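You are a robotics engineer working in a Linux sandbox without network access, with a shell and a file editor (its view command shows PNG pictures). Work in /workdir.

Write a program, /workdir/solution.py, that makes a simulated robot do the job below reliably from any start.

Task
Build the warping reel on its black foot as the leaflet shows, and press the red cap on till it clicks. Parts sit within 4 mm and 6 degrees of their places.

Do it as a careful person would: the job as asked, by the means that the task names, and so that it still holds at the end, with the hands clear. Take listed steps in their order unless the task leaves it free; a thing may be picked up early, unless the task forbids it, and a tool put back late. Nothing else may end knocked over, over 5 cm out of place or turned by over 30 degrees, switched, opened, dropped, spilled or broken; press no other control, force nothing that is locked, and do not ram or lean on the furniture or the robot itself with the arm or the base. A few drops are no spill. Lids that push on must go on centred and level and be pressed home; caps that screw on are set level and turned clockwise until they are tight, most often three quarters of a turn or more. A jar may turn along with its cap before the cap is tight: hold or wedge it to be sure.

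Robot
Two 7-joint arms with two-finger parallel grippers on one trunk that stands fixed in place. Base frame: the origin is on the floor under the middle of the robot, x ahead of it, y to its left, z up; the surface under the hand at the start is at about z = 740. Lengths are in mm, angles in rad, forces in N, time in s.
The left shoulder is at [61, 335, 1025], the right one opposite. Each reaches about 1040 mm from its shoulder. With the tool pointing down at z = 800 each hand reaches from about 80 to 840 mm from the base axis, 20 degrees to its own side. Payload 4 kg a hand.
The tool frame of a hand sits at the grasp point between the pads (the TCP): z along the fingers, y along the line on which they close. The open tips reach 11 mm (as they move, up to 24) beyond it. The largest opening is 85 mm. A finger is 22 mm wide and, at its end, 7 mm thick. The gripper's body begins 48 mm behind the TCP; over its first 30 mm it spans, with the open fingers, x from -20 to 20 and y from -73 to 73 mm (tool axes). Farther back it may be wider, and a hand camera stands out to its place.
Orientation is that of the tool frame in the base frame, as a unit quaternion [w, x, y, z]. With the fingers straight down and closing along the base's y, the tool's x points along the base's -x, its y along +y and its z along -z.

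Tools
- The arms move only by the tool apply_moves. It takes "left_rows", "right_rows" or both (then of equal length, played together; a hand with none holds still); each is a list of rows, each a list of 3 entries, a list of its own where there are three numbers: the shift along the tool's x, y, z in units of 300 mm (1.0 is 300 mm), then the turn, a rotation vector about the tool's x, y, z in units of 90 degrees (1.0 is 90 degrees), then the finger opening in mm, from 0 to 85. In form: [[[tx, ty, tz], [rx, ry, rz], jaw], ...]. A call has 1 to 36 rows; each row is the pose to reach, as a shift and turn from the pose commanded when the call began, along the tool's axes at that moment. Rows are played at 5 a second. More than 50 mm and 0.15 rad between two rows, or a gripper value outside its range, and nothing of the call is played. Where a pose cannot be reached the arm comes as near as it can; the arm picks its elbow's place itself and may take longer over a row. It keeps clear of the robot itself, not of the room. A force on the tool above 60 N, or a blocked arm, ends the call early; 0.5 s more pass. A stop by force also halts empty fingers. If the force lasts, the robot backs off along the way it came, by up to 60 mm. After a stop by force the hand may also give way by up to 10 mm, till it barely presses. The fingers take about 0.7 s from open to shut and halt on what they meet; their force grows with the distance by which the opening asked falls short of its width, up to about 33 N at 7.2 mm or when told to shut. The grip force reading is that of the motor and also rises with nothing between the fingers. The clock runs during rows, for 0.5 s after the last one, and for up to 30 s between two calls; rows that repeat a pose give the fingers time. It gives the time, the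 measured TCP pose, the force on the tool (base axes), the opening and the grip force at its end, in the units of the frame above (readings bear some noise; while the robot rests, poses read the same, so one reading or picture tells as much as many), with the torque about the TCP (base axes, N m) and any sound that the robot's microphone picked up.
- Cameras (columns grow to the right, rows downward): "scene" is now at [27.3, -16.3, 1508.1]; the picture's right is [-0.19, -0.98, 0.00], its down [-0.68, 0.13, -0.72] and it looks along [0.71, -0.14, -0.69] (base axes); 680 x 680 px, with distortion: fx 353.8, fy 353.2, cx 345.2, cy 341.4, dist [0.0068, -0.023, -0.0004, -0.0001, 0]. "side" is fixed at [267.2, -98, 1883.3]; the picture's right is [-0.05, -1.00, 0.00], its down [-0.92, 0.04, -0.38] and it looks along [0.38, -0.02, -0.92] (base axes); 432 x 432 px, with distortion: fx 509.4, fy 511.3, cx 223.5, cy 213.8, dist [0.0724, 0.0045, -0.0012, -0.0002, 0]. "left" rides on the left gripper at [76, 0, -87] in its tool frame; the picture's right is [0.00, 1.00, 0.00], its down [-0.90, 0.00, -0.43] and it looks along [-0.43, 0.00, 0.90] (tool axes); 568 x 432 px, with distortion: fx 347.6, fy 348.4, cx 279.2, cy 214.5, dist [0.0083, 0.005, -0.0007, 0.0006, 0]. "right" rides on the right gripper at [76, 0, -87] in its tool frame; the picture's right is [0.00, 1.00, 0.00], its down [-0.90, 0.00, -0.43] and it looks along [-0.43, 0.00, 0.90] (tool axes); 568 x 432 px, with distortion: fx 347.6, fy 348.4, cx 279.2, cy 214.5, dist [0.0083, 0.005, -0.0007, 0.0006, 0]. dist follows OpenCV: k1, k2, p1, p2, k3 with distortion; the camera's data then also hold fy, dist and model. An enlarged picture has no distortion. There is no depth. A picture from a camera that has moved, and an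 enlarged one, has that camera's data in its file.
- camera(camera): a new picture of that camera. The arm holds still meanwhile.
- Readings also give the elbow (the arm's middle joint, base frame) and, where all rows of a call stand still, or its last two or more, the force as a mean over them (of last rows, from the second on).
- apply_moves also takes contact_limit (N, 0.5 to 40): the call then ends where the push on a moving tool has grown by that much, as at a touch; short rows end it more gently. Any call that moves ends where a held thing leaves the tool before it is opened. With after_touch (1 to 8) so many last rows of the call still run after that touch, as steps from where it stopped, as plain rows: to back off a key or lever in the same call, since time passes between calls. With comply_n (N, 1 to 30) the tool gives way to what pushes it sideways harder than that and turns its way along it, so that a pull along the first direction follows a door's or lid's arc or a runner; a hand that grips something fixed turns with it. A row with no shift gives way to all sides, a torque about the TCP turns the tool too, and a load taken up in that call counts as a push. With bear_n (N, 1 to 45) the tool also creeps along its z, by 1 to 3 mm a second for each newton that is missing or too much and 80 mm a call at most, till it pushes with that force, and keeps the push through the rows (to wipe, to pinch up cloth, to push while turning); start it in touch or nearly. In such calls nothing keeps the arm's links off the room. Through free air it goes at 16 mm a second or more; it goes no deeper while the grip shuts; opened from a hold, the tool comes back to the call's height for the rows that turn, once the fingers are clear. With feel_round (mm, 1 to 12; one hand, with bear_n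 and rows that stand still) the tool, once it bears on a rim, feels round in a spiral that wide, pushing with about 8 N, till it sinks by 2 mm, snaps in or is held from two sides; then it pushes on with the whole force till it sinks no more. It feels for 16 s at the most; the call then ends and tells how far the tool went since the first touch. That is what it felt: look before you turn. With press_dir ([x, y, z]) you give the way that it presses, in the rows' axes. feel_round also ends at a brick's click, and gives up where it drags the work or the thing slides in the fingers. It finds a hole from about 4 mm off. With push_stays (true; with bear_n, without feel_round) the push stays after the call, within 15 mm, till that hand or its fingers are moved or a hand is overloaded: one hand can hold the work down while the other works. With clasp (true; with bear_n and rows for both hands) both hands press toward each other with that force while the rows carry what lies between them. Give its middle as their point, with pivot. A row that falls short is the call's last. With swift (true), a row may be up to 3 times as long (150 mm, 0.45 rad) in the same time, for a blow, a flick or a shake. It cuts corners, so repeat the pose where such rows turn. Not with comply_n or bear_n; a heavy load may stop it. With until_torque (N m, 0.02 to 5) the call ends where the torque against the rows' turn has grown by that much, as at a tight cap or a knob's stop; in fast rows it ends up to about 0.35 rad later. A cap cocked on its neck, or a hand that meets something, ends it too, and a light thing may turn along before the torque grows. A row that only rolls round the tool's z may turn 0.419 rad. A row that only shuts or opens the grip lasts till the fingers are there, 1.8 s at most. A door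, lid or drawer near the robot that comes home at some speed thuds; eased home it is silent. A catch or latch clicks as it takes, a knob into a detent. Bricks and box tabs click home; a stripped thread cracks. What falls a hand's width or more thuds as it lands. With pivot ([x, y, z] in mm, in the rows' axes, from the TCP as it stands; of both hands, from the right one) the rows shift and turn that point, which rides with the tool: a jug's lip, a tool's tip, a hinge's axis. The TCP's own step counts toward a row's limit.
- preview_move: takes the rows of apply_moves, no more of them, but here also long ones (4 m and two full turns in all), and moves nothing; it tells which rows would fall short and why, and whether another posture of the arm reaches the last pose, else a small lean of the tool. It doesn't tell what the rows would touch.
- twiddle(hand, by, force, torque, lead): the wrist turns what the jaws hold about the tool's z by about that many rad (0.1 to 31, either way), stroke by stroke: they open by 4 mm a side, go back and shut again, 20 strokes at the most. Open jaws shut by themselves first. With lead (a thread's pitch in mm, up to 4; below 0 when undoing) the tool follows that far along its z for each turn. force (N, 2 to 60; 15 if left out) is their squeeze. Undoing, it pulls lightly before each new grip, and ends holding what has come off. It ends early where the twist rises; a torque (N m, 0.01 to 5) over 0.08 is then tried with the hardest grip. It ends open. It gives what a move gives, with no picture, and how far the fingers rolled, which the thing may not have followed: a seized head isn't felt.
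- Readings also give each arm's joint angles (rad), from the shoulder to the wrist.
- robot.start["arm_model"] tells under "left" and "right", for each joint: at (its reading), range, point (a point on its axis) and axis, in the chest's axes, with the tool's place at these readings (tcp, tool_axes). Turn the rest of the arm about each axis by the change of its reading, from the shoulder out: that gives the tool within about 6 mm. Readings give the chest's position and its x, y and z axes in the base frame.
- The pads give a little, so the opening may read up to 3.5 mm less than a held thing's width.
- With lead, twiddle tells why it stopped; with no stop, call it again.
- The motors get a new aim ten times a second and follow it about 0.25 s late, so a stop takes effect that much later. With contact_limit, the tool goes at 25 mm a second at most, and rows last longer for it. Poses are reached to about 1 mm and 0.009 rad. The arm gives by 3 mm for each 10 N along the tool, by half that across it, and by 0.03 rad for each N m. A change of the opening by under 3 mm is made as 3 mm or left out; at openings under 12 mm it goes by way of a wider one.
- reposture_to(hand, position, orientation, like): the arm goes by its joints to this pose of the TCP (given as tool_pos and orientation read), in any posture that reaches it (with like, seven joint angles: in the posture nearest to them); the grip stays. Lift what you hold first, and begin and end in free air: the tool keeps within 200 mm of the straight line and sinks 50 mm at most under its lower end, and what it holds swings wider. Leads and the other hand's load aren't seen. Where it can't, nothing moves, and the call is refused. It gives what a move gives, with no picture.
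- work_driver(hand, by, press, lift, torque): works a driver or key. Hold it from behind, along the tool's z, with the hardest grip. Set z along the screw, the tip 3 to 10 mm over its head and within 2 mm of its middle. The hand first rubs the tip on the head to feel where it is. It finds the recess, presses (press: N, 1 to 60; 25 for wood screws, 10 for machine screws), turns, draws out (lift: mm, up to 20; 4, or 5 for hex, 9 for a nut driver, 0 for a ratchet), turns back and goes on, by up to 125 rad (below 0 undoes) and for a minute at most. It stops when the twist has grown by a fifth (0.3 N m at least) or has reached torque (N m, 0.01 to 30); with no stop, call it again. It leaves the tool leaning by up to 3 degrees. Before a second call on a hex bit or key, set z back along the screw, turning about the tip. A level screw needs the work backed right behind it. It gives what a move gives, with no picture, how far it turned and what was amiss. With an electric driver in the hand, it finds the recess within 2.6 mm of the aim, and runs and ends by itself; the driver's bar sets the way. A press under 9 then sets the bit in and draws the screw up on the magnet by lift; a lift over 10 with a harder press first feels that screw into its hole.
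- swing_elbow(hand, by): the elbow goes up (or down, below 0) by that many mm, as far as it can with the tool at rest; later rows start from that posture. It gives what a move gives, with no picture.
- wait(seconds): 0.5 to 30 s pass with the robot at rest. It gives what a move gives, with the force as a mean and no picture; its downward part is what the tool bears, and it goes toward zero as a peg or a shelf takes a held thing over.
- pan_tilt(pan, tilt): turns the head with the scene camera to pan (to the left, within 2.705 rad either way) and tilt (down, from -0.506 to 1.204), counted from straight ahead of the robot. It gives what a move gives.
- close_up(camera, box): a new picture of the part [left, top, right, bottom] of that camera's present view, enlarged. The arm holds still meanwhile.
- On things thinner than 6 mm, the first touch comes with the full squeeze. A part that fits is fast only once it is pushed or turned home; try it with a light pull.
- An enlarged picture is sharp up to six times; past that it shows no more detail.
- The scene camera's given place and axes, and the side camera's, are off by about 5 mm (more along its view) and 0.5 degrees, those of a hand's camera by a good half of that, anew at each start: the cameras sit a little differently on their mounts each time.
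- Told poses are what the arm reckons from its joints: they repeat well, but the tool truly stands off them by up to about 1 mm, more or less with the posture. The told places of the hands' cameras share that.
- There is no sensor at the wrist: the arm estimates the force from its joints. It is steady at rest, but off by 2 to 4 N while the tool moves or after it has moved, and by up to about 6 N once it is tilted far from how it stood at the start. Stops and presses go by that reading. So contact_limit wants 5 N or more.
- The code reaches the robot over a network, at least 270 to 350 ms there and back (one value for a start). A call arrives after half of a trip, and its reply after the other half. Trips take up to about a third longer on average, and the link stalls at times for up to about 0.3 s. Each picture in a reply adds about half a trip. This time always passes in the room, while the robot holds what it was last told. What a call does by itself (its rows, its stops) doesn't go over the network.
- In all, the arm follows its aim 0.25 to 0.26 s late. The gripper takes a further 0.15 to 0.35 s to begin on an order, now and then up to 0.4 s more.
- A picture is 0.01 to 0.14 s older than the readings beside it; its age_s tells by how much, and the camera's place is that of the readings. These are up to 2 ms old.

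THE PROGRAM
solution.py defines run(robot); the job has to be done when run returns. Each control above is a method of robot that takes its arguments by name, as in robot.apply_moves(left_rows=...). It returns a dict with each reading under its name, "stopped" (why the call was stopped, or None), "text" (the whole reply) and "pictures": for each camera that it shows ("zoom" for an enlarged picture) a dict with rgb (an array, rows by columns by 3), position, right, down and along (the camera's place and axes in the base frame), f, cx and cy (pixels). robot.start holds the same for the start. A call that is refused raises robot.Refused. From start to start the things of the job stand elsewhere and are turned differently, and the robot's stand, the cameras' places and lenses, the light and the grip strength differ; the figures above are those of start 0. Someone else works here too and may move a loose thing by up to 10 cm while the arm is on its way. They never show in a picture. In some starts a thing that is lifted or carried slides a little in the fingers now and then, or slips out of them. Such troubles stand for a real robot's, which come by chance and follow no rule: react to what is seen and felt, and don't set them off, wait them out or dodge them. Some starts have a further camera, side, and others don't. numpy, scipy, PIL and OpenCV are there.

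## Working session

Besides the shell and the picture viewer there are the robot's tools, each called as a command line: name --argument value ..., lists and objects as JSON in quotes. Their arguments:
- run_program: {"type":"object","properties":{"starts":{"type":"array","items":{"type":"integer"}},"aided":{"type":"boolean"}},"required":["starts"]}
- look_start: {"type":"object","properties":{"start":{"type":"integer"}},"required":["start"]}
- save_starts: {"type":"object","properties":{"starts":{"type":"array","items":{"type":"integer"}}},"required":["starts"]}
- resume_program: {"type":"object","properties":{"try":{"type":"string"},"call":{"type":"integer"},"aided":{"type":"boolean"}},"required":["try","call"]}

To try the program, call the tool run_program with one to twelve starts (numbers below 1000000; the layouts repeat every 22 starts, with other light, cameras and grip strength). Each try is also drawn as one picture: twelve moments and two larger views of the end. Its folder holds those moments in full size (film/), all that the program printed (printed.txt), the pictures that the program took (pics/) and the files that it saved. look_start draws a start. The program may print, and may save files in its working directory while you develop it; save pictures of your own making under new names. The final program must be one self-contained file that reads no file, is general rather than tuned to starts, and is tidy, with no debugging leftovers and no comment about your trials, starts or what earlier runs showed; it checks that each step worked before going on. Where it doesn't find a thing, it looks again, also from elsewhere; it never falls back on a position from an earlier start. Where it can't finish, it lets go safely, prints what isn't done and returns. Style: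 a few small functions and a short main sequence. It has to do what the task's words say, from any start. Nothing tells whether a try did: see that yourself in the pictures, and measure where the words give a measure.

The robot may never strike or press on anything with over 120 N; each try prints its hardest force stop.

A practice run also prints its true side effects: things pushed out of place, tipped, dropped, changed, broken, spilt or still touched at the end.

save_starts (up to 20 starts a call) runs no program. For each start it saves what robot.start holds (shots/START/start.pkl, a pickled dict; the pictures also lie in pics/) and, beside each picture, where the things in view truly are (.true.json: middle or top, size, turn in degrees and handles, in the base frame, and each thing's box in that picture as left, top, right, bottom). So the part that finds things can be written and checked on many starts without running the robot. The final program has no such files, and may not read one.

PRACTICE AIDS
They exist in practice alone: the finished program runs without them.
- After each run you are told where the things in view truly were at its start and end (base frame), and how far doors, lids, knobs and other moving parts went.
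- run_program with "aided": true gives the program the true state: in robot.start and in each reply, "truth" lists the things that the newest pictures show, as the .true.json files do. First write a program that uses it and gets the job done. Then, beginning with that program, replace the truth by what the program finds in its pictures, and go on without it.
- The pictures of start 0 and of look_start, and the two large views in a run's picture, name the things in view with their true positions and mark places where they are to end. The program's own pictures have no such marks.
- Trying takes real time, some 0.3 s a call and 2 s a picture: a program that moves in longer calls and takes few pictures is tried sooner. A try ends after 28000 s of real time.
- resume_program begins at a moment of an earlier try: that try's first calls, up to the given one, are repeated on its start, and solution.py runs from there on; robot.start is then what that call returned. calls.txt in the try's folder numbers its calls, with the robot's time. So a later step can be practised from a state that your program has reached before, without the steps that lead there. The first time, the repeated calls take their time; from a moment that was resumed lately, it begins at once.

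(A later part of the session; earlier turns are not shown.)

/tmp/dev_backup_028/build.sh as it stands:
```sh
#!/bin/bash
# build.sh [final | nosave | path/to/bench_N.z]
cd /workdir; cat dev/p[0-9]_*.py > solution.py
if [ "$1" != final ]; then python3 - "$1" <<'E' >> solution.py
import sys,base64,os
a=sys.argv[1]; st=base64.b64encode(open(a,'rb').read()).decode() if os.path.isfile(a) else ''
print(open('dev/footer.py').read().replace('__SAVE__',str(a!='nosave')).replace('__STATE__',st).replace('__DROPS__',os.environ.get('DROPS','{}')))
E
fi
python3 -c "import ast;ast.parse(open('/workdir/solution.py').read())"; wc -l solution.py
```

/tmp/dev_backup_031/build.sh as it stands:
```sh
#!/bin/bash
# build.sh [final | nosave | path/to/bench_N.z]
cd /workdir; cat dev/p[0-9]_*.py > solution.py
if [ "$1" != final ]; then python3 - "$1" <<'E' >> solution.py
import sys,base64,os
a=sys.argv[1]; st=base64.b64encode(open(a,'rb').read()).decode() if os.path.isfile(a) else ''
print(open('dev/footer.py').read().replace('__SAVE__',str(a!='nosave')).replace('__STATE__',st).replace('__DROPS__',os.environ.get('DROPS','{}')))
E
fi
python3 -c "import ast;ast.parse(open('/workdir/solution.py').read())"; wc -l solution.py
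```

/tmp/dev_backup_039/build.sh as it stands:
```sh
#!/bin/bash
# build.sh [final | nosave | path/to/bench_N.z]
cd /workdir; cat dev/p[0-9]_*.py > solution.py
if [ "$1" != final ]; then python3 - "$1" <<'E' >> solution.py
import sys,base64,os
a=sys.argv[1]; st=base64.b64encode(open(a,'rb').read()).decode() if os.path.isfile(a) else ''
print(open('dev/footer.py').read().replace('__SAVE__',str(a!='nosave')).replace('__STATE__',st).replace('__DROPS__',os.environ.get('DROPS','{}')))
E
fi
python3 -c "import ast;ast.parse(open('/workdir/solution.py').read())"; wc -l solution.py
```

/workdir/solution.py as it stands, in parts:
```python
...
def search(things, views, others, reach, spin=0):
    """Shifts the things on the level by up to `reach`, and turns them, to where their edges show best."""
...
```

resume_program --try "039_start271" --call 230

```text
start 271: the program ran to its end; ended at 804 s after 110 calls; force stops 0; side effects: none; picture: runs/041_start271/film.png
truly, at the start (base frame, mm): reel foot middle [634.0, 35.0, 841.0], turned 57.0 degrees; cross arm middle [631.0, 232.0, 755.0], turned 162.0 degrees; cross arm middle [653.0, 307.0, 755.0], turned -3.0 degrees; cross arm middle [656.0, 362.0, 755.0], turned -3.0 degrees; cross arm middle [660.0, 418.0, 755.0], turned -3.0 degrees; reel stave middle [660.0, -180.0, 824.0], turned -90.0 degrees; reel stave middle [660.0, -240.0, 824.0], turned -90.0 degrees; reel stave middle [718.0, -180.0, 824.0], turned -90.0 degrees; reel stave middle [718.0, -240.0, 824.0], turned -90.0 degrees; white bearing ring middle [704.0, -299.0, 748.0], turned 29.0 degrees; red end cap middle [746.0, -132.0, 755.0], turned 137.0 degrees; stave rack middle [650.0, -210.0, 752.0], turned -90.0 degrees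; arm board middle [655.0, 335.0, 743.0], turned -93.0 degrees
truly, at the end (base frame, mm): reel foot middle [634.0, 35.0, 841.0], turned 57.0 degrees; cross arm middle [634.0, 35.0, 783.0], turned 109.0 degrees; cross arm middle [634.0, 35.0, 783.0], turned 19.0 degrees; cross arm middle [634.0, 35.0, 921.0], turned -71.0 degrees; cross arm middle [634.0, 35.0, 921.0], turned 19.0 degrees; reel stave middle [672.0, -74.0, 852.0], turned -81.0 degrees; reel stave middle [743.0, 72.0, 852.0], turned -128.0 degrees; reel stave middle [597.0, 144.0, 852.0], turned -60.0 degrees; reel stave middle [526.0, -2.0, 852.0], turned -82.0 degrees; white bearing ring middle [635.0, 35.0, 770.0], turned 0.0 degrees; red end cap middle [634.0, 35.0, 941.0], turned 106.0 degrees; blue towel middle [590.0, 616.0, 766.0], its own corners [[534.0, 530.0, 749.0], [567.0, 585.0, 741.0], [625.0, 700.0, 741.0], [530.0, 580.0, 754.0]], 16% lying open; arm board middle [655.0, 334.0, 743.0], turned -93.0 degrees
98] seat [635.9  35.2 921. ] at [595.1, -10.4, 982.3] head 19 tilt 35 [1.119, 0.682, 0.531, 1.342, 0.267, 0.899, -1.215]
[698s #299] over: off [-0.   0.4 38.1]
[708s #301]    PRESS {'contact_limit': 16} [585.2  17.9 952.3] [584.9  18.3 952.1] [-1.3, 0.6, -0.5] None
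[716s #302]    PRESS {'contact_limit': 16} [585.2  17.9 944.4] [584.6  17.9 944.5] [-0.1, 0.1, -0.8] None
[717s #303] lowered: True off [-0.  -0.3  0.6] [-1.3, 0.5, 3.3]
[721s #306]    seated? cross arm [636.2, 34.8, 921.7] yaw 18.9 lean [0.7, -0.1] DOWN 0.82 1.0
[723s #307] SAVED 9 built
[732s #310]    fit follow_foot foot [635.2, 36.8, 740.0] yaw -0.0 lean [0.0, -0.0] True 0.61
[732s #310]    upright? True 1 [676. -71.] 0.77 lean [-14.2   1.5] 0.52 glint [1.03]
[732s #310]    upright? True 1 [594. 145.] 0.78 lean [-2.2 -0.5] 0.78 glint [1.07]
[732s #310]    upright? True 1 [744.  76.] 0.37 lean [6.9 0.3] 0.36 glint [1.05]
[732s #310]    upright? True 1 [526.  -2.] 0.84 lean [-3.3  0. ] 0.84 glint [1.08]
[742s #314]    fit inspect rack [649.5, -207.2, 740.0] yaw -0.2 lean [-0.0, -0.0] True 0.75
[742s #314] scan 2 cap sure
[742s #314]       cap [745.7, -129.3, 756.1] yaw -0.0 lean [-1.0, -0.5] True 0.71
[742s #314]    CPU scan 4.0
[742s #314] TAKE cap [745.7, -129.3, 756.1] yaw -0.0 lean [-1.0, -0.5] at [742.0, -134.8, 774.6] head 58 tilt 21
[753s #316]    fit take cap [745.3, -129.6, 756.1] yaw -0.0 lean [-0.4, -0.2] True 0.72
[764s #322] took right 21.8 at [741.6, -135.0, 819.9] head 58 tilt 20 [0.147, 0.997, -0.038, 1.051, -0.3, 0.874, 1.011]
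[772s #323]    CPU travel 1.8
[772s #323]    travel right [1.14, 1.19] 2 1.19 now 1.54 [0.73, 0.632, 0.267, 1.241, -0.171, 0.939, 0.024]
[772s #325] held cap [615.0, 27.6, 964.6] yaw -29.8 lean [0.3, 1.6] moved [-0.4  1.1 -0.3] [-1.6  0.4 -0. ] 0.66
[772s #325]    fit follow_foot foot [634.3, 36.7, 740.0] yaw 0.0 lean [0.0, 0.0] True 0.77
[772s #325]    fit measure_seat x [634.0, 36.8, 740.0] yaw -0.0 lean [-0.0, 0.0] True 0.86
[772s #325] seat [634.   36.8 941. ] at [609.9, 23.6, 983.7] head 28 tilt 20 [0.73, 0.632, 0.267, 1.241, -0.171, 0.939, 0.024]
[781s #331] over: off [-0.2 -0.2 17.8]
[784s #332] lowered: True off [0.4 0.1 2. ] [-2.7, -1.0, 0.8]
[784s #333]    SOUND 'heard' snap ['heard: snap']
[786s #333]    PRESS {'bear_n': 14} [628.9  32.2 958.4] [628.9  32.3 960.4] [-7.0, -3.6, 13.7] None
[788s #334]    PRESS {'bear_n': 2} [628.9  32.3 960.4] [629.1  32.4 960.5] [-3.4, -1.5, 2.7] None
[794s #337] SAVED 10 built
[803s #340] END wall 1512 cpu 32
```

```bash
cd /workdir; cut -c1-190 runs/041_start271/printed.txt | head -48
```

```text
[551s #232]    fit follow_foot foot [636.1, 39.2, 740.0] yaw -0.0 lean [0.0, -0.0] True 0.57
[551s #232] scan 1 cross arm 
[551s #232]       cross arm [654.9, 414.8, 755.0] yaw -2.8 lean [-0.0, 0.0] DOWN False 0.82
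[551s #232]       cross arm [652.1, 359.5, 755.0] yaw -2.8 lean [0.0, -0.0] False 0.77
[551s #232]    CPU scan 2.4
[551s #232] scan 1 bearing ring 
[551s #232] scan 1 cap 
[551s #232]       cap [749.7, -127.4, 751.0] yaw 0.0 lean [0.0, 0.0] False 0.77
[551s #232]    seated? stave [523.0, -12.9, 852.1] yaw -0.3 lean [-4.3, -8.4] 0.69 1.0
[551s #232] scan 1 stave 
[551s #232]       stave [523.0, -12.9, 852.1] yaw -0.3 lean [-4.3, -8.4] False 0.69
[551s #232]       rack [652.7, -205.6, 740.0] yaw 0.8 lean [0.0, -0.0] False 0.8
[564s #236]    fit inspect rack [649.4, -208.4, 740.0] yaw -0.0 lean [-0.0, -0.0] True 0.83
[564s #236]    seated? stave [520.4, -11.8, 854.4] yaw -0.4 lean [-4.4, -8.9] 0.64 1.0
[564s #236] scan 2 stave sure
[564s #236]       stave [520.4, -11.8, 854.4] yaw -0.4 lean [-4.4, -8.9] True 0.64
[564s #236]       rack [649.4, -208.4, 740.0] yaw -0.0 lean [-0.0, -0.0] False 0.83
[564s #236] TAKE stave [520.4, -11.8, 854.4] yaw -0.4 lean [-4.4, -8.9] at [514.3, -21.0, 902.6] head 34 tilt 37
[567s #238]    fit take stave [520.5, -11.6, 854.2] yaw -0.2 lean [-4.3, -8.9] True 0.62
[585s #245] took right 17.9 at [523.3, -3.1, 950.1] head 34 tilt 28 [0.501, 0.422, -0.159, 1.789, 0.18, 0.454, -0.178]
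[586s #246]    travel right [1.51, 1.56] 2 1.56 now 1.63 [0.499, 0.408, -0.15, 1.88, 0.188, 0.375, -0.187]
[586s #248] held stave [510.0, -13.8, 882.8] yaw 0.4 lean [-0.1, 0.1] moved [-0.4  1.3 -0.2] [-0.1 -0.  -0. ] 0.64
[586s #248]    fit follow_foot foot [634.4, 36.4, 740.0] yaw 0.0 lean [-0.0, 0.0] True 0.71
[586s #248]    fit measure_seat x [525.1, -0.7, 782.6] yaw -161.2 lean [-0.0, -0.0] True 0.84
[586s #248] seat [ 5.251e+02 -7.000e-01  8.520e+02] at [507.8, -16.8, 932.8] head 34 tilt 28 [0.499, 0.408, -0.15, 1.88, 0.188, 0.375, -0.187]
[591s #250] over: off [ 0.1 -0.2 25. ]
[594s #251] lowered: True off [ 0.4  0.5 -1. ] [-0.6, -0.6, -0.2]
[598s #254]    seated? stave [524.4, -0.9, 852.9] yaw 0.0 lean [0.1, -0.0] 0.71 1.0
[600s #255] SAVED 7 built
[606s #257]    fit follow_foot foot [635.0, 36.8, 740.0] yaw -0.0 lean [-0.0, -0.0] True 0.64
[606s #257]    upright? True 1 [674. -72.] 0.72 lean [-1.2  0.4] 0.72 glint False
[606s #257]    upright? True 1 [595. 145.] 0.76 lean [-0.6 -0.1] 0.75 glint False
[606s #257]    upright? True 1 [744.  76.] 0.64 lean [-2.3 -0.1] 0.64 glint False
[606s #257]    upright? True 1 [526.  -2.] 0.81 lean [-0.6  0.2] 0.81 glint False
[613s #261]    fit inspect rack [649.4, -208.4, 740.0] yaw -0.0 lean [-0.0, -0.0] False 0.0
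[613s #261] scan 2 cross arm sure
[613s #261]       cross arm [661.3, 418.6, 755.0] yaw -3.5 lean [-0.0, 1.1] DOWN True 0.87
[613s #261]       cross arm [657.9, 362.5, 754.7] yaw -3.5 lean [-0.0, -0.6] True 0.8
[613s #261]    CPU scan 3.2
[613s #261] TAKE cross arm [657.9, 362.5, 754.7] yaw -3.5 lean [-0.0, -0.6] at [605.0, 365.5, 772.9] head -3 tilt 35
[619s #263]    fit take cross arm [658.2, 362.3, 754.8] yaw -3.5 lean [0.0, -0.5] True 0.83
[631s #270] took left 25.9 at [605.1, 365.3, 818.3] head -4 tilt 35 [-0.183, 0.644, -0.087, 2.11, 0.223, -0.22, -0.038]
[639s #271]    travel left [1.43, 0.85] 2 1.43 now 0.96 [-0.382, 0.831, -1.007, 1.377, 0.264, 0.822, 0.798]
[639s #273] held cross arm [662.0, 45.9, 965.5] yaw -70.1 lean [0.1, -0.5] moved [ 0.2 -0.7  0.2] [0.6 0.2 0. ] 0.86
[639s #273]    fit follow_foot foot [635.3, 33.7, 740.0] yaw -0.0 lean [-0.0, -0.0] True 0.75
[639s #273]    fit measure_seat x [635.4, 33.7, 740.0] yaw -0.0 lean [0.0, -0.0] True 0.64
[639s #273] seat [635.4  33.7 921. ] at [643.8, 96.1, 983.2] head -70 tilt 35 [-0.382, 0.831, -1.007, 1.377, 0.264, 0.822, 0.798]
[647s #278] over: off [ 0.1  0.  38.2]
```

```bash
cd /workdir; cp -r dev /tmp/dev_backup_041; dev/build.sh final; python3 - <<'E'
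import ast,re,collections
src=open('/workdir/solution.py').read(); tree=ast.parse(src)
print('max line',max(len(l) for l in src.splitlines()))
defs=[n.name for n in ast.walk(tree) if isinstance(n,(ast.FunctionDef,ast.ClassDef))]
top=[t.id for n in tree.body if isinstance(n,ast.Assign) for tt in n.targets for t in ast.walk(tt) if isinstance(t,ast.Name)]
imp=[(a.asname or a.name) for n in tree.body if isinstance(n,(ast.Import,ast.ImportFrom)) for a in n.names]
for d in set(defs+top+imp):
    if len(re.findall(r'\b'+re.escape(d)+r'\b',src))<2 and d not in('run','__init__'): print('unused',d)
print(sorted(((n.end_lineno-n.lineno+1,n.name) for n in ast.walk(tree) if isinstance(n,ast.FunctionDef)),reverse=True)[:8])
print([l for l in src.splitlines() if re.search(r'open\(|pickle|truth|print\(|trial|start \d',l)])
E
python3 -m pyflakes solution.py 2>&1 | head; cat dev/p1_geom.py
```

```text
1975 solution.py
max line 120
[(34, 'take'), (32, 'choose'), (29, 'scan'), (29, 'fit'), (27, 'ways'), (27, 'calibrate'), (23, 'put_down'), (23, 'best_bars')]
['            print(trouble)', '        print("Not done:", ", ".join(shape.name for shape in bench.lacking()))']
python3.13: No module named pyflakes
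"""Builds the warping reel: ring, lower cross, four staves, upper cross, cap.

Every part is found by its colour and measured by fitting its edges to pictures of a hand camera.
Just before it goes on, the held part and its seat are measured in the same picture.
Lengths are in mm, angles in degrees; a pose is a 4 x 4 matrix in the base frame.
"""
from contextlib import suppress
from functools import cached_property, lru_cache, partial
from itertools import accumulate, chain, islice, product

import cv2
import numpy as np
from numpy.linalg import inv, norm
from scipy.optimize import least_squares
from scipy.spatial import ConvexHull, KDTree
from scipy.spatial.transform import Rotation

TABLE_Z = 740.0
UP = np.array([0.0, 0.0, 1.0])


# ---------------------------------------------------------------- poses

def frame(at=(0, 0, 0), axes=np.eye(3)):
    pose = np.eye(4)
    pose[:3, :3], pose[:3, 3] = axes, at
    return pose


def shift(x=0.0, y=0.0, z=0.0):
    return frame((x, y, z))


def turn(x=0.0, y=0.0, z=0.0, about=(0, 0, 0)):
    """The turn by a rotation vector about a point."""
    axes = Rotation.from_rotvec([x, y, z], degrees=True).as_matrix()
    return frame(about - axes @ about, axes)


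def turn_of(pose):
    return Rotation.from_matrix(pose[:3, :3]).as_rotvec(degrees=True)


def carry(pose, points):
    return np.asarray(points, float) @ pose[:3, :3].T + pose[:3, 3]


def unit(vectors):
    return vectors / np.maximum(norm(vectors, axis=-1, keepdims=True), 1e-9)


def bearing(vector):
    return np.degrees(np.arctan2(vector[1], vector[0]))


def angle_between(a, b):
    return np.degrees(np.arccos(np.clip(unit(a) @ unit(b), -1, 1)))


def wrapped(angle, period=360.0):
    return (angle + period / 2) % period - period / 2


def between(start, end, share):
    """The pose that lies this share of the straight way from one pose to another."""
    axes = start[:3, :3] @ turn(*(share * turn_of(inv(start) @ end)))[:3, :3]
    return frame(start[:3, 3] + share * (end[:3, 3] - start[:3, 3]), axes)


def span(start, end):
    """How far apart two poses are, with each degree of turn counted as 3 mm."""
    way = inv(start) @ end
    return norm(way[:3, 3]) + 3 * norm(turn_of(way))


def heading_of(tool):
    """The side of the tool that the camera is on."""
    return bearing(tool[:3, 1]) + 90


def aside(tool, swing, way, rise=0.0):
    """The tool's pose, raised and shifted on the level at an angle to its heading."""
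    return frame(carry(turn(z=heading_of(tool) + swing), (way, 0, rise))) @ tool


def pointing(heading, tilt):
    """Tool axes with the fingers tilted from straight down toward a heading, and the camera on top."""
    return turn(z=heading) @ turn(y=-tilt) @ turn(x=180)


# ---------------------------------------------------------------- shapes

def line(start, end, spacing):
    """Points along a line, each followed by its direction."""
    start, end = np.asarray(start, float), np.asarray(end, float)
    count = max(int(round(norm(end - start) / spacing)), 1)
    points = start + np.outer((np.arange(count) + 0.5) / count, end - start)
    return np.hstack([points, np.tile(unit(end - start), (count, 1))])


def circle(radius, z, x=0.0, count=None):
    """Points round a level circle, each followed by its direction."""
    count = count or int(np.clip(8 * radius, 24, 96))
    angle = np.arange(count) * 2 * np.pi / count
    cos, sin, zero = np.cos(angle), np.sin(angle), np.zeros(count)
    return np.c_[x + radius * cos, radius * sin, zero + z, -sin, cos, zero]


def box(xs, ys, zs):
    return np.array(list(product(xs, ys, zs)), float)


def ball(centre, radius):
    return centre + radius * np.vstack([np.eye(3), -np.eye(3)])


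def prism_edges(outline, half_width, spacing):
    """The edges of an outline in x and z that is drawn out along y."""
    edges = [line((x, -half_width, z), (x, half_width, z), spacing / 1.5) for x, z in outline]
    for (x0, z0), (x1, z1), y in zip(outline * 2, (outline[1:] + outline[:1]) * 2,
                                     np.repeat([-half_width, half_width], len(outline))):
        edges.append(line((x0, y, z0), (x1, y, z1), spacing))
    return np.vstack(edges)


class Shape:
    """A solid made of convex pieces, each given by its corners, with the edges that show in a picture."""

    def __init__(self, pieces, edges=np.empty((0, 6)), name="", colour=""):
        self.pieces, self.sharp_edges, self.name, self.colour = pieces, edges, name, colour
        self.hulls = [ConvexHull(piece) for piece in pieces]
        self.planes = [np.unique(hull.equations.round(4), axis=0) for hull in self.hulls]
        self.corners = np.vstack(pieces)

    @cached_property
    def skin(self):
        """Points on the surface, close enough together to test for collisions."""
        points = [self.corners]
        for hull in self.hulls:
            ends = {tuple(sorted((face[k], face[k - 1]))) for face in hull.simplices for k in range(3)}
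            points += [line(hull.points[a], hull.points[b], 8)[:, :3] for a, b in ends]
        points = np.vstack(points)
        cells = np.unique(np.floor(points / 5), axis=0, return_index=True)[1]
        return np.vstack([self.corners, points[cells]])

    def edges(self, eye):
        return self.sharp_edges

    def gap(self, points):
        """How far each point is outside the solid, or somewhat less."""
        return np.min([(points @ planes[:, :3].T + planes[:, 3]).max(1) for planes in self.planes], axis=0)

    def hides(self, points, eye, swell):
        """Which points lie behind the solid, swollen by a margin, as seen from the eye."""
        hidden = np.zeros(len(points), bool)
        for planes in self.planes:
            outside = points @ planes[:, :3].T + planes[:, 3] - swell
            slope = (eye - points) @ planes[:, :3].T
            crossing = -outside / np.where(np.abs(slope) < 1e-9, 1e-9, slope)
            enter = np.where(slope < 0, crossing, 0).max(1)
            leave = np.where(slope >= 0, crossing, 0.85).min(1)
            hidden |= np.maximum(enter, 0) < np.minimum(leave, 0.85)
        return hidden


class Turned(Shape):
    """A solid of revolution about z, given as convex sections, each a list of (radius, z)."""

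    def __init__(self, sections, bores=(), name="", colour=""):
        self.sections = sections
        pieces = [np.vstack([circle(r, z, count=20)[:, :3] for r, z in section]) for section in sections]
        rims = sorted({rim for section in sections for rim in section} | set(bores))
        super().__init__(pieces, np.vstack([circle(r, z) for r, z in rims]), name, colour)

    def edges(self, eye):
        """The rims, and the outlines of the walls as seen from the eye."""
        edges = [self.sharp_edges]
        for section in self.sections:
            for (r0, z0), (r1, z1) in zip(section, section[1:]):
                cos = (r0 + (r1 - r0) * (eye[2] - z0) / (z1 - z0)) / max(norm(eye[:2]), 1e-6)
                for side in (-1, 1) if abs(cos) < 1 else ():
                    angle = np.arctan2(eye[1], eye[0]) + side * np.arccos(cos)
                    x, y = np.cos(angle), np.sin(angle)
                    spacing = 2.5 if z1 - z0 > 30 else 1.0
                    edges.append(line((r0 * x, r0 * y, z0), (r1 * x, r1 * y, z1), spacing))
        return np.vstack(edges)


class Thing:
    """A shape at a pose; `sure` tells that the pose was measured from close by, and `score` how well it showed."""

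    def __init__(self, shape, pose):
        self.shape, self.pose, self.sure, self.score = shape, pose, False, 1.0

    @property
    def at(self):
        return self.pose[:3, 3]

    def gap(self, points):
        """The least distance of these points from the thing, up to 30 mm."""
        local = carry(inv(self.pose), points)
        corners = self.shape.corners
        near = local[((local > corners.min(0) - 30) & (local < corners.max(0) + 30)).all(1)]
        return min(self.shape.gap(near).min(), 30.0) if len(near) else 30.0

    def clearance(self, others):
        skin = carry(self.pose, self.shape.skin)
        gaps = [other.gap(skin) for other in others]
        gaps += [self.gap(carry(other.pose, other.shape.skin)) for other, gap in zip(others, gaps) if gap < 30]
        return min(gaps, default=30.0)

    def corners(self):
        return carry(self.pose, self.shape.corners)

    def lowest(self):
        return self.corners()[:, 2].min()

    def surroundings(self, margin):
        return np.vstack([self.corners() + step for step in ball(0, margin)])

    def hides(self, points, eye, swell):
        back = inv(self.pose)
        return self.shape.hides(carry(back, points), carry(back, eye), swell)


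# ---------------------------------------------------------------- the parts of the kit and the hand

HOLE_X, NOTCH_X = 116.0, 13.7
BOSS_TOP, AXLE_TOP = 26.0, 202.0
LOWER_CROSS, UPPER_CROSS, CAP_LEVEL = BOSS_TOP + 17, BOSS_TOP + 155, AXLE_TOP - 1

FOOT = Turned([[(76, 0), (78, 13), (31, 19)], [(31, 19), (27, BOSS_TOP)],
               [(5, BOSS_TOP), (5, 190.5), (4, 191.5)], [(3, 191.5), (3, 200), (2, AXLE_TOP)]],
              name="foot", colour="grey")
FOOT_RIM = circle(78, 13)[:, :3]
RING = Turned([[(26.9, -4), (26.9, 4)]], [(5.3, -4), (5.3, 4)], "bearing ring", "white")
STAVE = Turned([[(2.5, -76), (5, -71), (5, -60)], [(9, -60), (9, 60)], [(5, 60), (5, 71), (2.5, 76)]],
               name="stave", colour="tan")
CAP = Turned([[(11, -9), (11, 4.6), (6.8, 9)]], [(3.3, -9)], "cap", "red")
ARM = Shape([box((-130, -NOTCH_X), (-13, 13), (-9, 9)), box((NOTCH_X, 130), (-13, 13), (-9, 9)),
             box((-20, 20), (-13, 13), (-9, 0))],
            np.vstack([prism_edges([(-130, -9), (130, -9), (130, 9), (NOTCH_X, 9), (NOTCH_X, 0), (-NOTCH_X, 0),
                                    (-NOTCH_X, 9), (-130, 9)], 13, 3)]
                      + [circle(5.6, z, x) for x, top in ((-HOLE_X, 9), (0, 0), (HOLE_X, 9)) for z in (-9, top)]),
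            "cross arm", "orange")
ARM_MIDDLE = Shape(ARM.pieces, ARM.sharp_edges[np.abs(ARM.sharp_edges[:, 0]) < 15])
ARM_END = Shape([box((-40, 14), (-13, 13), (-9, 9))],
                ARM.sharp_edges[ARM.sharp_edges[:, 0] > HOLE_X - 25] - (HOLE_X, 0, 0, 0, 0, 0))
CAP_ENDS = Shape(CAP.pieces, np.vstack([circle(6.8, 9), circle(3.3, -9, count=54)]))
DETAILS = {ARM: ARM_MIDDLE, STAVE: Turned(STAVE.sections[::2]), CAP: CAP_ENDS}
AXLE_TIP = Turned([[(5, 188), *FOOT.sections[2][1:]], FOOT.sections[3]])
RACK = Shape([box((-105, 105), (-80, 80), (0, 6)), box((-15, 93), (-55, 55), (6, 24))],
             np.vstack([prism_edges([(-105, 0), (105, 0), (105, 6), (-105, 6)], 80, 5),
                        prism_edges([(-15, 6), (93, 6), (93, 24), (-15, 24)], 55, 5)]), "rack", "tan")
RACK_HOLES = [(x, y, 84.0) for x in (10, 68) for y in (-30, 30)]
LEAFLET = Shape([np.vstack([box((0, 193), (-210, 210), (0,)), box((94, 99), (-210, 210), (265,))])],
                prism_edges([(0, 0), (96, 265)], 210, 8))

CAMERA_MOUNT = shift(76, 0, -87) @ turn(y=-25.5) @ turn(z=90)
UPPER_ARM, FOREARM, WRIST_BEHIND = 420.8, 314.3, 309.5


def tip_reach(opening):
    """How far the finger tips, which move on an arc, reach beyond the TCP."""
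    return 23.0 + 57.15 * (np.sqrt(1 - (opening / 114.3 - 0.103) ** 2) - 0.995)


@lru_cache
def finger_tips(opening):
    tip, half = tip_reach(opening), opening / 2
    return Shape([box((-11, 11), (half, half + 7.5), (tip - 38, tip)) * (1, side, 1) for side in (-1, 1)])


@lru_cache
def hand_body(opening):
    """The hand without its finger tips: links, body, cameras and wrist."""
    tip, half = tip_reach(opening), opening / 2
    link = np.vstack([box((-14, 14), (half + 1, half + 10), (tip - 35,)),
                      box((-14, 14), (half + 1, half + 32), (tip - 48, tip - 57)),
                      box((-20, 20), (5, 62 + opening / 9), (-64, -92))])
    barrel = [np.vstack([circle(r, z, count=10)[:, :3] for z in zs])
              for r, zs in ((42, (-90, -150)), (46, (-150, -260)), (62, (-260, -365)))]
    return Shape([link, link * (1, -1, 1), box((-20, 20), (-25, 25), (-90, -48)), *barrel,
                  carry(CAMERA_MOUNT, box((-20, 20), (-14, 14), (-27, 0))), box((30, 78), (-8, 8), (-130, -100)),
                  box((30, 86), (-48, 48), (-170, -135)), box((-55, -30), (-18, 18), (-120, -76))])


def hand_at(pose, opening):
    return [Thing(finger_tips(round(opening)), pose), Thing(hand_body(round(opening)), pose)]
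```

```bash
cd /workdir; cat dev/p2_vision.py
```

```text
# ---------------------------------------------------------------- pictures

HUES = {"green": (-0.17, 0.19), "grey": (0.03, 0.03), "tan": (0.19, 0.33), "orange": (0.45, 0.58),
        "red": (0.80, 0.12)}


class View:
    """A picture without distortion, with its camera's pose and the hand that shows in it."""

    def __init__(self, picture, correction=np.eye(4), hand=()):
        self.f, self.centre, self.hand = picture["f"], np.array([picture["cx"], picture["cy"]]) - 0.5, list(hand)
        self.rgb = np.ascontiguousarray(picture["rgb"]).astype(np.float32)
        if "dist" in picture:
            lens = np.array([[self.f, 0, self.centre[0]], [0, picture["fy"], self.centre[1]], [0, 0, 1]])
            ideal = lens.copy()
            ideal[1, 1] = self.f
            maps = cv2.initUndistortRectifyMap(lens, np.array(picture["dist"]), None, ideal,
                                               self.rgb.shape[1::-1], cv2.CV_32FC1)
            self.rgb = cv2.remap(self.rgb, *maps, cv2.INTER_LINEAR, borderMode=cv2.BORDER_REPLICATE)
        axes = Rotation.from_matrix(np.c_[picture["right"], picture["down"], picture["along"]]).as_matrix()
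        self.pose = frame(picture["position"], axes) @ correction
        self.eye, self.slopes = self.pose[:3, 3], {}
        self.table = np.ones(self.rgb.shape[:2], np.float32)

    def keep_to(self, corners):
        """Marks the pixels that show the table, given its corners."""
        grid = np.dstack(np.meshgrid(*(np.arange(size) for size in self.table.shape[::-1])))
        places, planes = self.on_level(grid[::4, ::4], TABLE_Z)[..., :2], ConvexHull(corners[:, :2]).equations
        inside = (places @ planes[:, :2].T + planes[:, 2]).max(2) < 0
        self.table = cv2.resize(inside.astype(np.float32), self.table.shape[::-1], interpolation=cv2.INTER_NEAREST)
        return self

    def pixels(self, points):
        local = (points - self.eye) @ self.pose[:3, :3]
        return self.f * local[..., :2] / np.maximum(local[..., 2:], 1e-3) + self.centre

    def rays(self, pixels):
        flat = (np.asarray(pixels, float) - self.centre) / self.f
        return unit(np.concatenate([flat, np.ones_like(flat[..., :1])], -1) @ self.pose[:3, :3].T)

    def on_level(self, pixels, z):
        rays = self.rays(pixels)
        return self.eye + rays * (z - self.eye[2]) / np.minimum(rays[..., 2:], -1e-3)

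    def shows(self, points, things=()):
        """Which points are in the picture, and hidden neither by these things nor by the hand."""
        pixels = self.pixels(points)
        shown = ((pixels > 4) & (pixels < np.array(self.rgb.shape[1::-1]) - 5)).all(1)
        for thing, swell in [(thing, -0.15) for thing in things] + [(thing, 0.8) for thing in self.hand]:
            shown[shown] = ~thing.hides(points[shown], self.eye, swell)
        return shown

    @staticmethod
    def sample(image, pixels):
        grid = pixels.astype(np.float32).reshape(len(pixels), -1, 2)
        return cv2.remap(image, grid, None, cv2.INTER_LINEAR).reshape(pixels.shape[:-1] + image.shape[2:])

    def contrast(self, pixels, normals, blur):
        """How sharply the colour changes along each normal, for the brightness there."""
        if blur not in self.slopes:
            soft = cv2.GaussianBlur(self.rgb, (0, 0), blur)
            dx, dy = (cv2.Sobel(soft, -1, *order, scale=blur / 8) for order in ((1, 0), (0, 1)))
            light = cv2.GaussianBlur(soft.mean(2), (0, 0), 3 * blur)[..., None] + 40
            self.slopes[blur] = np.dstack([(dx * dx).sum(2), (dx * dy).sum(2), (dy * dy).sum(2)]) / light ** 2
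        xx, xy, yy = np.moveaxis(self.sample(self.slopes[blur], pixels), -1, 0)
        x, y = normals[..., 0], normals[..., 1]
        across = np.sqrt(np.maximum(xx * x * x + 2 * xy * x * y + yy * y * y, 0))
        along = np.sqrt(np.maximum(xx * y * y - 2 * xy * x * y + yy * x * x, 0))
        return np.maximum(across - along, 0)

    @cached_property
    def colours(self):
        """A mask for each colour of the kit, with the table's green as the measure of the light."""
        logs = np.log(cv2.GaussianBlur(self.rgb, (0, 0), 1.0) + 4)
        hue, light = -np.diff(logs, axis=2), logs.mean(2)
        nearest = np.argmin([norm(hue - value, axis=2) for value in HUES.values()], axis=0)
        table = (nearest == 0) & (light > 3.8)
        table_light = np.log(110)
        if table.mean() > 0.03:
            hue, table_light = hue - 0.6 * (np.median(hue[table], 0) - HUES["green"]), np.median(light[table])
            nearest = np.argmin([norm(hue - value, axis=2) for value in HUES.values()], axis=0)
        masks = {name: nearest == k for k, name in enumerate(HUES)}
        wood, burnt_out = masks["tan"] | masks["orange"], logs[..., 0] > np.log(252)
        reddish = (hue[..., 0] > 0.285) | (burnt_out & (hue[..., 1] > 0.285))
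        masks["tan"], masks["orange"], masks["wood"] = wood & ~reddish, wood & reddish, wood | burnt_out
        masks["white"] = (norm(hue - (0.03, 0.04), axis=2) < 0.16) & (light > min(table_light + 0.35, 5.3))
        masks["grey"] &= ~masks["white"]
        return {name: mask.astype(np.float32) for name, mask in masks.items()}


# ---------------------------------------------------------------- fitting shapes to pictures

def visible_edges(things, view, others):
    """The points and directions of the things' edges that this view should show."""
    edges = []
    for thing in things:
        own = thing.shape.edges(carry(inv(thing.pose), view.eye))
        edges.append(np.hstack([carry(thing.pose, own[:, :3]), own[:, 3:] @ thing.pose[:3, :3].T]))
    edges = np.vstack(edges)
    edges = edges[view.shows(edges[:, :3], [*things, *others])]
    return edges[:, :3], edges[:, 3:]


def project_edges(view, points, directions):
    pixels = view.pixels(points)
    along = unit(view.pixels(points + 0.2 * directions) - pixels)
    return pixels, along[..., ::-1] * (1, -1)


def edge_scores(things, views, others, moves, blur=1.0):
    """For each move of the things, the share of their edges that the views bear out."""
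    moves, total, count = np.array(moves), 0.0, 0
    for view in views:
        points, directions = visible_edges(things, view, others)
        if len(points):
            thin = slice(None, None, 1 + len(points) * len(moves) // 300000)
            axes = moves[:, :3, :3].transpose(0, 2, 1)
            pixels, normals = project_edges(view, points[thin] @ axes + moves[:, None, :3, 3], directions[thin] @ axes)
            contrast = view.contrast(pixels, normals, blur)
            total += (contrast / (contrast + 0.02)).mean(1) * len(points)
            count += len(points)
    return np.zeros(len(moves)) + total / max(count, 40)


def edge_score(things, views, others=()):
    return edge_scores(things, views, others, [np.eye(4)])[0]


def likeness(things, views, others=()):
    """Like the edge score, with as much weight on the details that tell how a part lies as on all of it."""
    details = [Thing(DETAILS[thing.shape], thing.pose) for thing in things if thing.shape in DETAILS]
    score = edge_score(things, views, others)
    return (score + edge_score(details, views, [*things, *others])) / 2 if details else score


def move_all(things, move):
    for thing in things:
        thing.pose = move @ thing.pose


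def blur_for(step, point, views):
    """The blur, in pixels, with which a search in steps of this length misses no edge near a point."""
    scale = max(view.f / norm(point - view.eye) for view in views)
    return float(2 ** np.round(np.log2(max(step * scale * 0.6, 1))))


def search(things, views, others, reach, spin=0):
    """Shifts the things on the level by up to `reach`, and turns them, to where their edges show best."""
    step = max(reach / 10, min(1.5 * norm(things[0].at - view.eye) / view.f for view in views))
    offsets = np.arange(-round(reach / step), round(reach / step) + 1) * step
    turns = {angle: turn(z=angle, about=things[0].at) for angle in np.arange(-spin, spin + 0.1, 1 if reach else 0.5)}
    steps = np.array(list(product(offsets, offsets, turns)))
    moves = [shift(x, y) @ turns[angle] for x, y, angle in steps]
    scores = edge_scores(things, views, others, moves, blur_for(step, things[0].at, views))
    move_all(things, moves[np.argmax(scores - 0.0004 * norm(steps, axis=1))])


def sway(stave, views, others):
    """Leans a standing stave about its lower peg to where its edges show best."""
    leans = sorted(product(np.arange(-14, 14.1, 0.7), repeat=2), key=norm)[:1200]
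    moves = [turn(*lean, about=stave.at - 63 * UP) for lean in leans]
    scores = edge_scores([stave], views, others, moves, blur_for(1.7, stave.at, views))
    move_all([stave], moves[np.argmax(scores)])


def slide(thing, views, others, reach):
    """Shifts a long thing along its length to where its edges show best."""
    along = thing.pose[:3, np.argmax(thing.shape.corners.max(0))]
    moves = [frame(along * way) for way in sorted(range(-reach, reach + 1), key=abs)]
    move_all([thing], moves[np.argmax(edge_scores([thing], views, others, moves))])


def edge_offsets(view, pixels, normals, window):
    """The way along each normal to the nearest clear edge, and how clear it is."""
    steps = np.arange(-2 * window - 1, 2 * window + 1.1, 0.5)
    contrast = view.contrast(pixels[:, None] + steps[:, None] * normals[:, None], normals[:, None], 1.0)
    before, middle, after = contrast[:, :-4], contrast[:, 2:-2], contrast[:, 4:]
    peak = (middle >= contrast[:, 1:-3]) & (middle > contrast[:, 3:-1])
    clear = peak * middle ** 2 / (middle ** 2 + 0.02 ** 2)
    rows, best = np.arange(len(pixels)), np.argmax(clear * np.exp(-0.5 * (steps[2:-2] / window) ** 2), axis=1)
    before, middle, after = before[rows, best], middle[rows, best], after[rows, best]
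    fine = np.clip(0.5 * (after - before) / np.maximum(2 * middle - before - after, 1e-6), -0.5, 0.5)
    return steps[2:-2][best] + fine, clear[rows, best]


def uncontested(pixels, normals, offsets):
    """Which edge points have found an edge that no other edge of the shape lies clearly nearer to."""
    found = pixels + offsets[:, None] * normals
    near = KDTree(pixels).query(found, 6)[1]
    rivals = np.abs(((found[:, None] - pixels[near]) * normals[near]).sum(2))
    alike = np.abs((normals[near] * normals[:, None]).sum(2)) > 0.9
    return ~(alike & (rivals < np.abs(offsets)[:, None] - 1)).any(1)


def fit(things, views, others, slack, axes=np.eye(3)):
    """Moves the things as one till their edges lie on those in the views; gives the share borne out.

    `slack` tells how far their pose may be off: along the three axes, and about them.
    """
    both, moved = np.kron(np.eye(2), axes), np.zeros(6)
    stiffness = both @ np.diag(np.maximum(slack, 1e-3) ** -2) @ both.T
    for window in (5, 4, 3, 2, 1.5, 1.5):
        pivot, rows, offsets, weights = things[0].at.copy(), [], [], []
        for view in views:
            points, directions = visible_edges(things, view, others)
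            if len(points) < 6:
                continue
            pixels, normals = project_edges(view, points, directions)
            offset, clear = edge_offsets(view, pixels, normals, window)
            slope = np.stack([((view.pixels(points + 0.1 * axis) - pixels) * normals).sum(1) * 10
                              for axis in np.eye(3)], axis=1)
            rows.append(np.hstack([slope, np.radians(np.cross(points - pivot, slope))]))
            offsets.append(offset)
            weights.append(clear * uncontested(pixels, normals, offset) * min(1.0, 100 / len(points)))
        if not rows:
            return 0.0
        rows, offsets, weights, step = np.vstack(rows), np.hstack(offsets), np.hstack(weights), np.zeros(6)
        for spread in (window, window * 0.7, window * 0.5, window * 0.5):
            weighted = rows.T * weights / (1 + ((offsets - rows @ step) / spread) ** 2) ** 2
            step = np.linalg.solve(weighted @ rows + stiffness, weighted @ offsets - stiffness @ moved)
        move_all(things, shift(*step[:3]) @ turn(*step[3:], about=pivot))
        moved += step
    return edge_score(things, views, others)


def refit(thing, views, others, reach, slack, least):
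    """Looks for a thing close to its pose, and moves it there if the views bear it out well enough."""
    seen = Thing(thing.shape, thing.pose)
    search([seen], views, others, reach)
    fit([seen], views, others, slack)
    found = likeness([seen], views, others) > least
    if found:
        thing.pose = seen.pose
    return found


def lenient_likeness(things, views, others):
    """The likeness in greatly enlarged views, each of which may be off by a millimetre in its own way."""
    scores = []
    for view in views:
        copies = [Thing(thing.shape, thing.pose) for thing in things]
        search(copies, [view], others, 1)
        scores.append(likeness(copies, [view], others))
    return np.mean(scores)


def best_of(guesses, views, others, slack, reach, judge=likeness, axes=np.eye(3)):
    """Fits each guess, and gives the one that the views bear out best, with its score."""
    for guess in guesses:
        search([guess], views, others, reach)
        fit([guess], views, others, slack, axes)
    scores = [judge([guess], views, others) for guess in guesses]
    return guesses[np.argmax(scores)], max(scores)


def colour_share(thing, views, others):
    """The share of the thing's place in the views that has its colour."""
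    core = np.vstack([line(piece.mean(0), corner, 3)[:-1, :3] for piece in thing.shape.pieces for corner in piece])
    core, found, colour = carry(thing.pose, core), [], "wood" if thing.shape in (ARM, STAVE) else thing.shape.colour
    for view in views:
        shown = core[view.shows(core, others)]
        if len(shown):
            found += list(view.sample(view.colours[colour], view.pixels(shown)))
    return np.mean(found) if len(found) > 10 else 0.0
```

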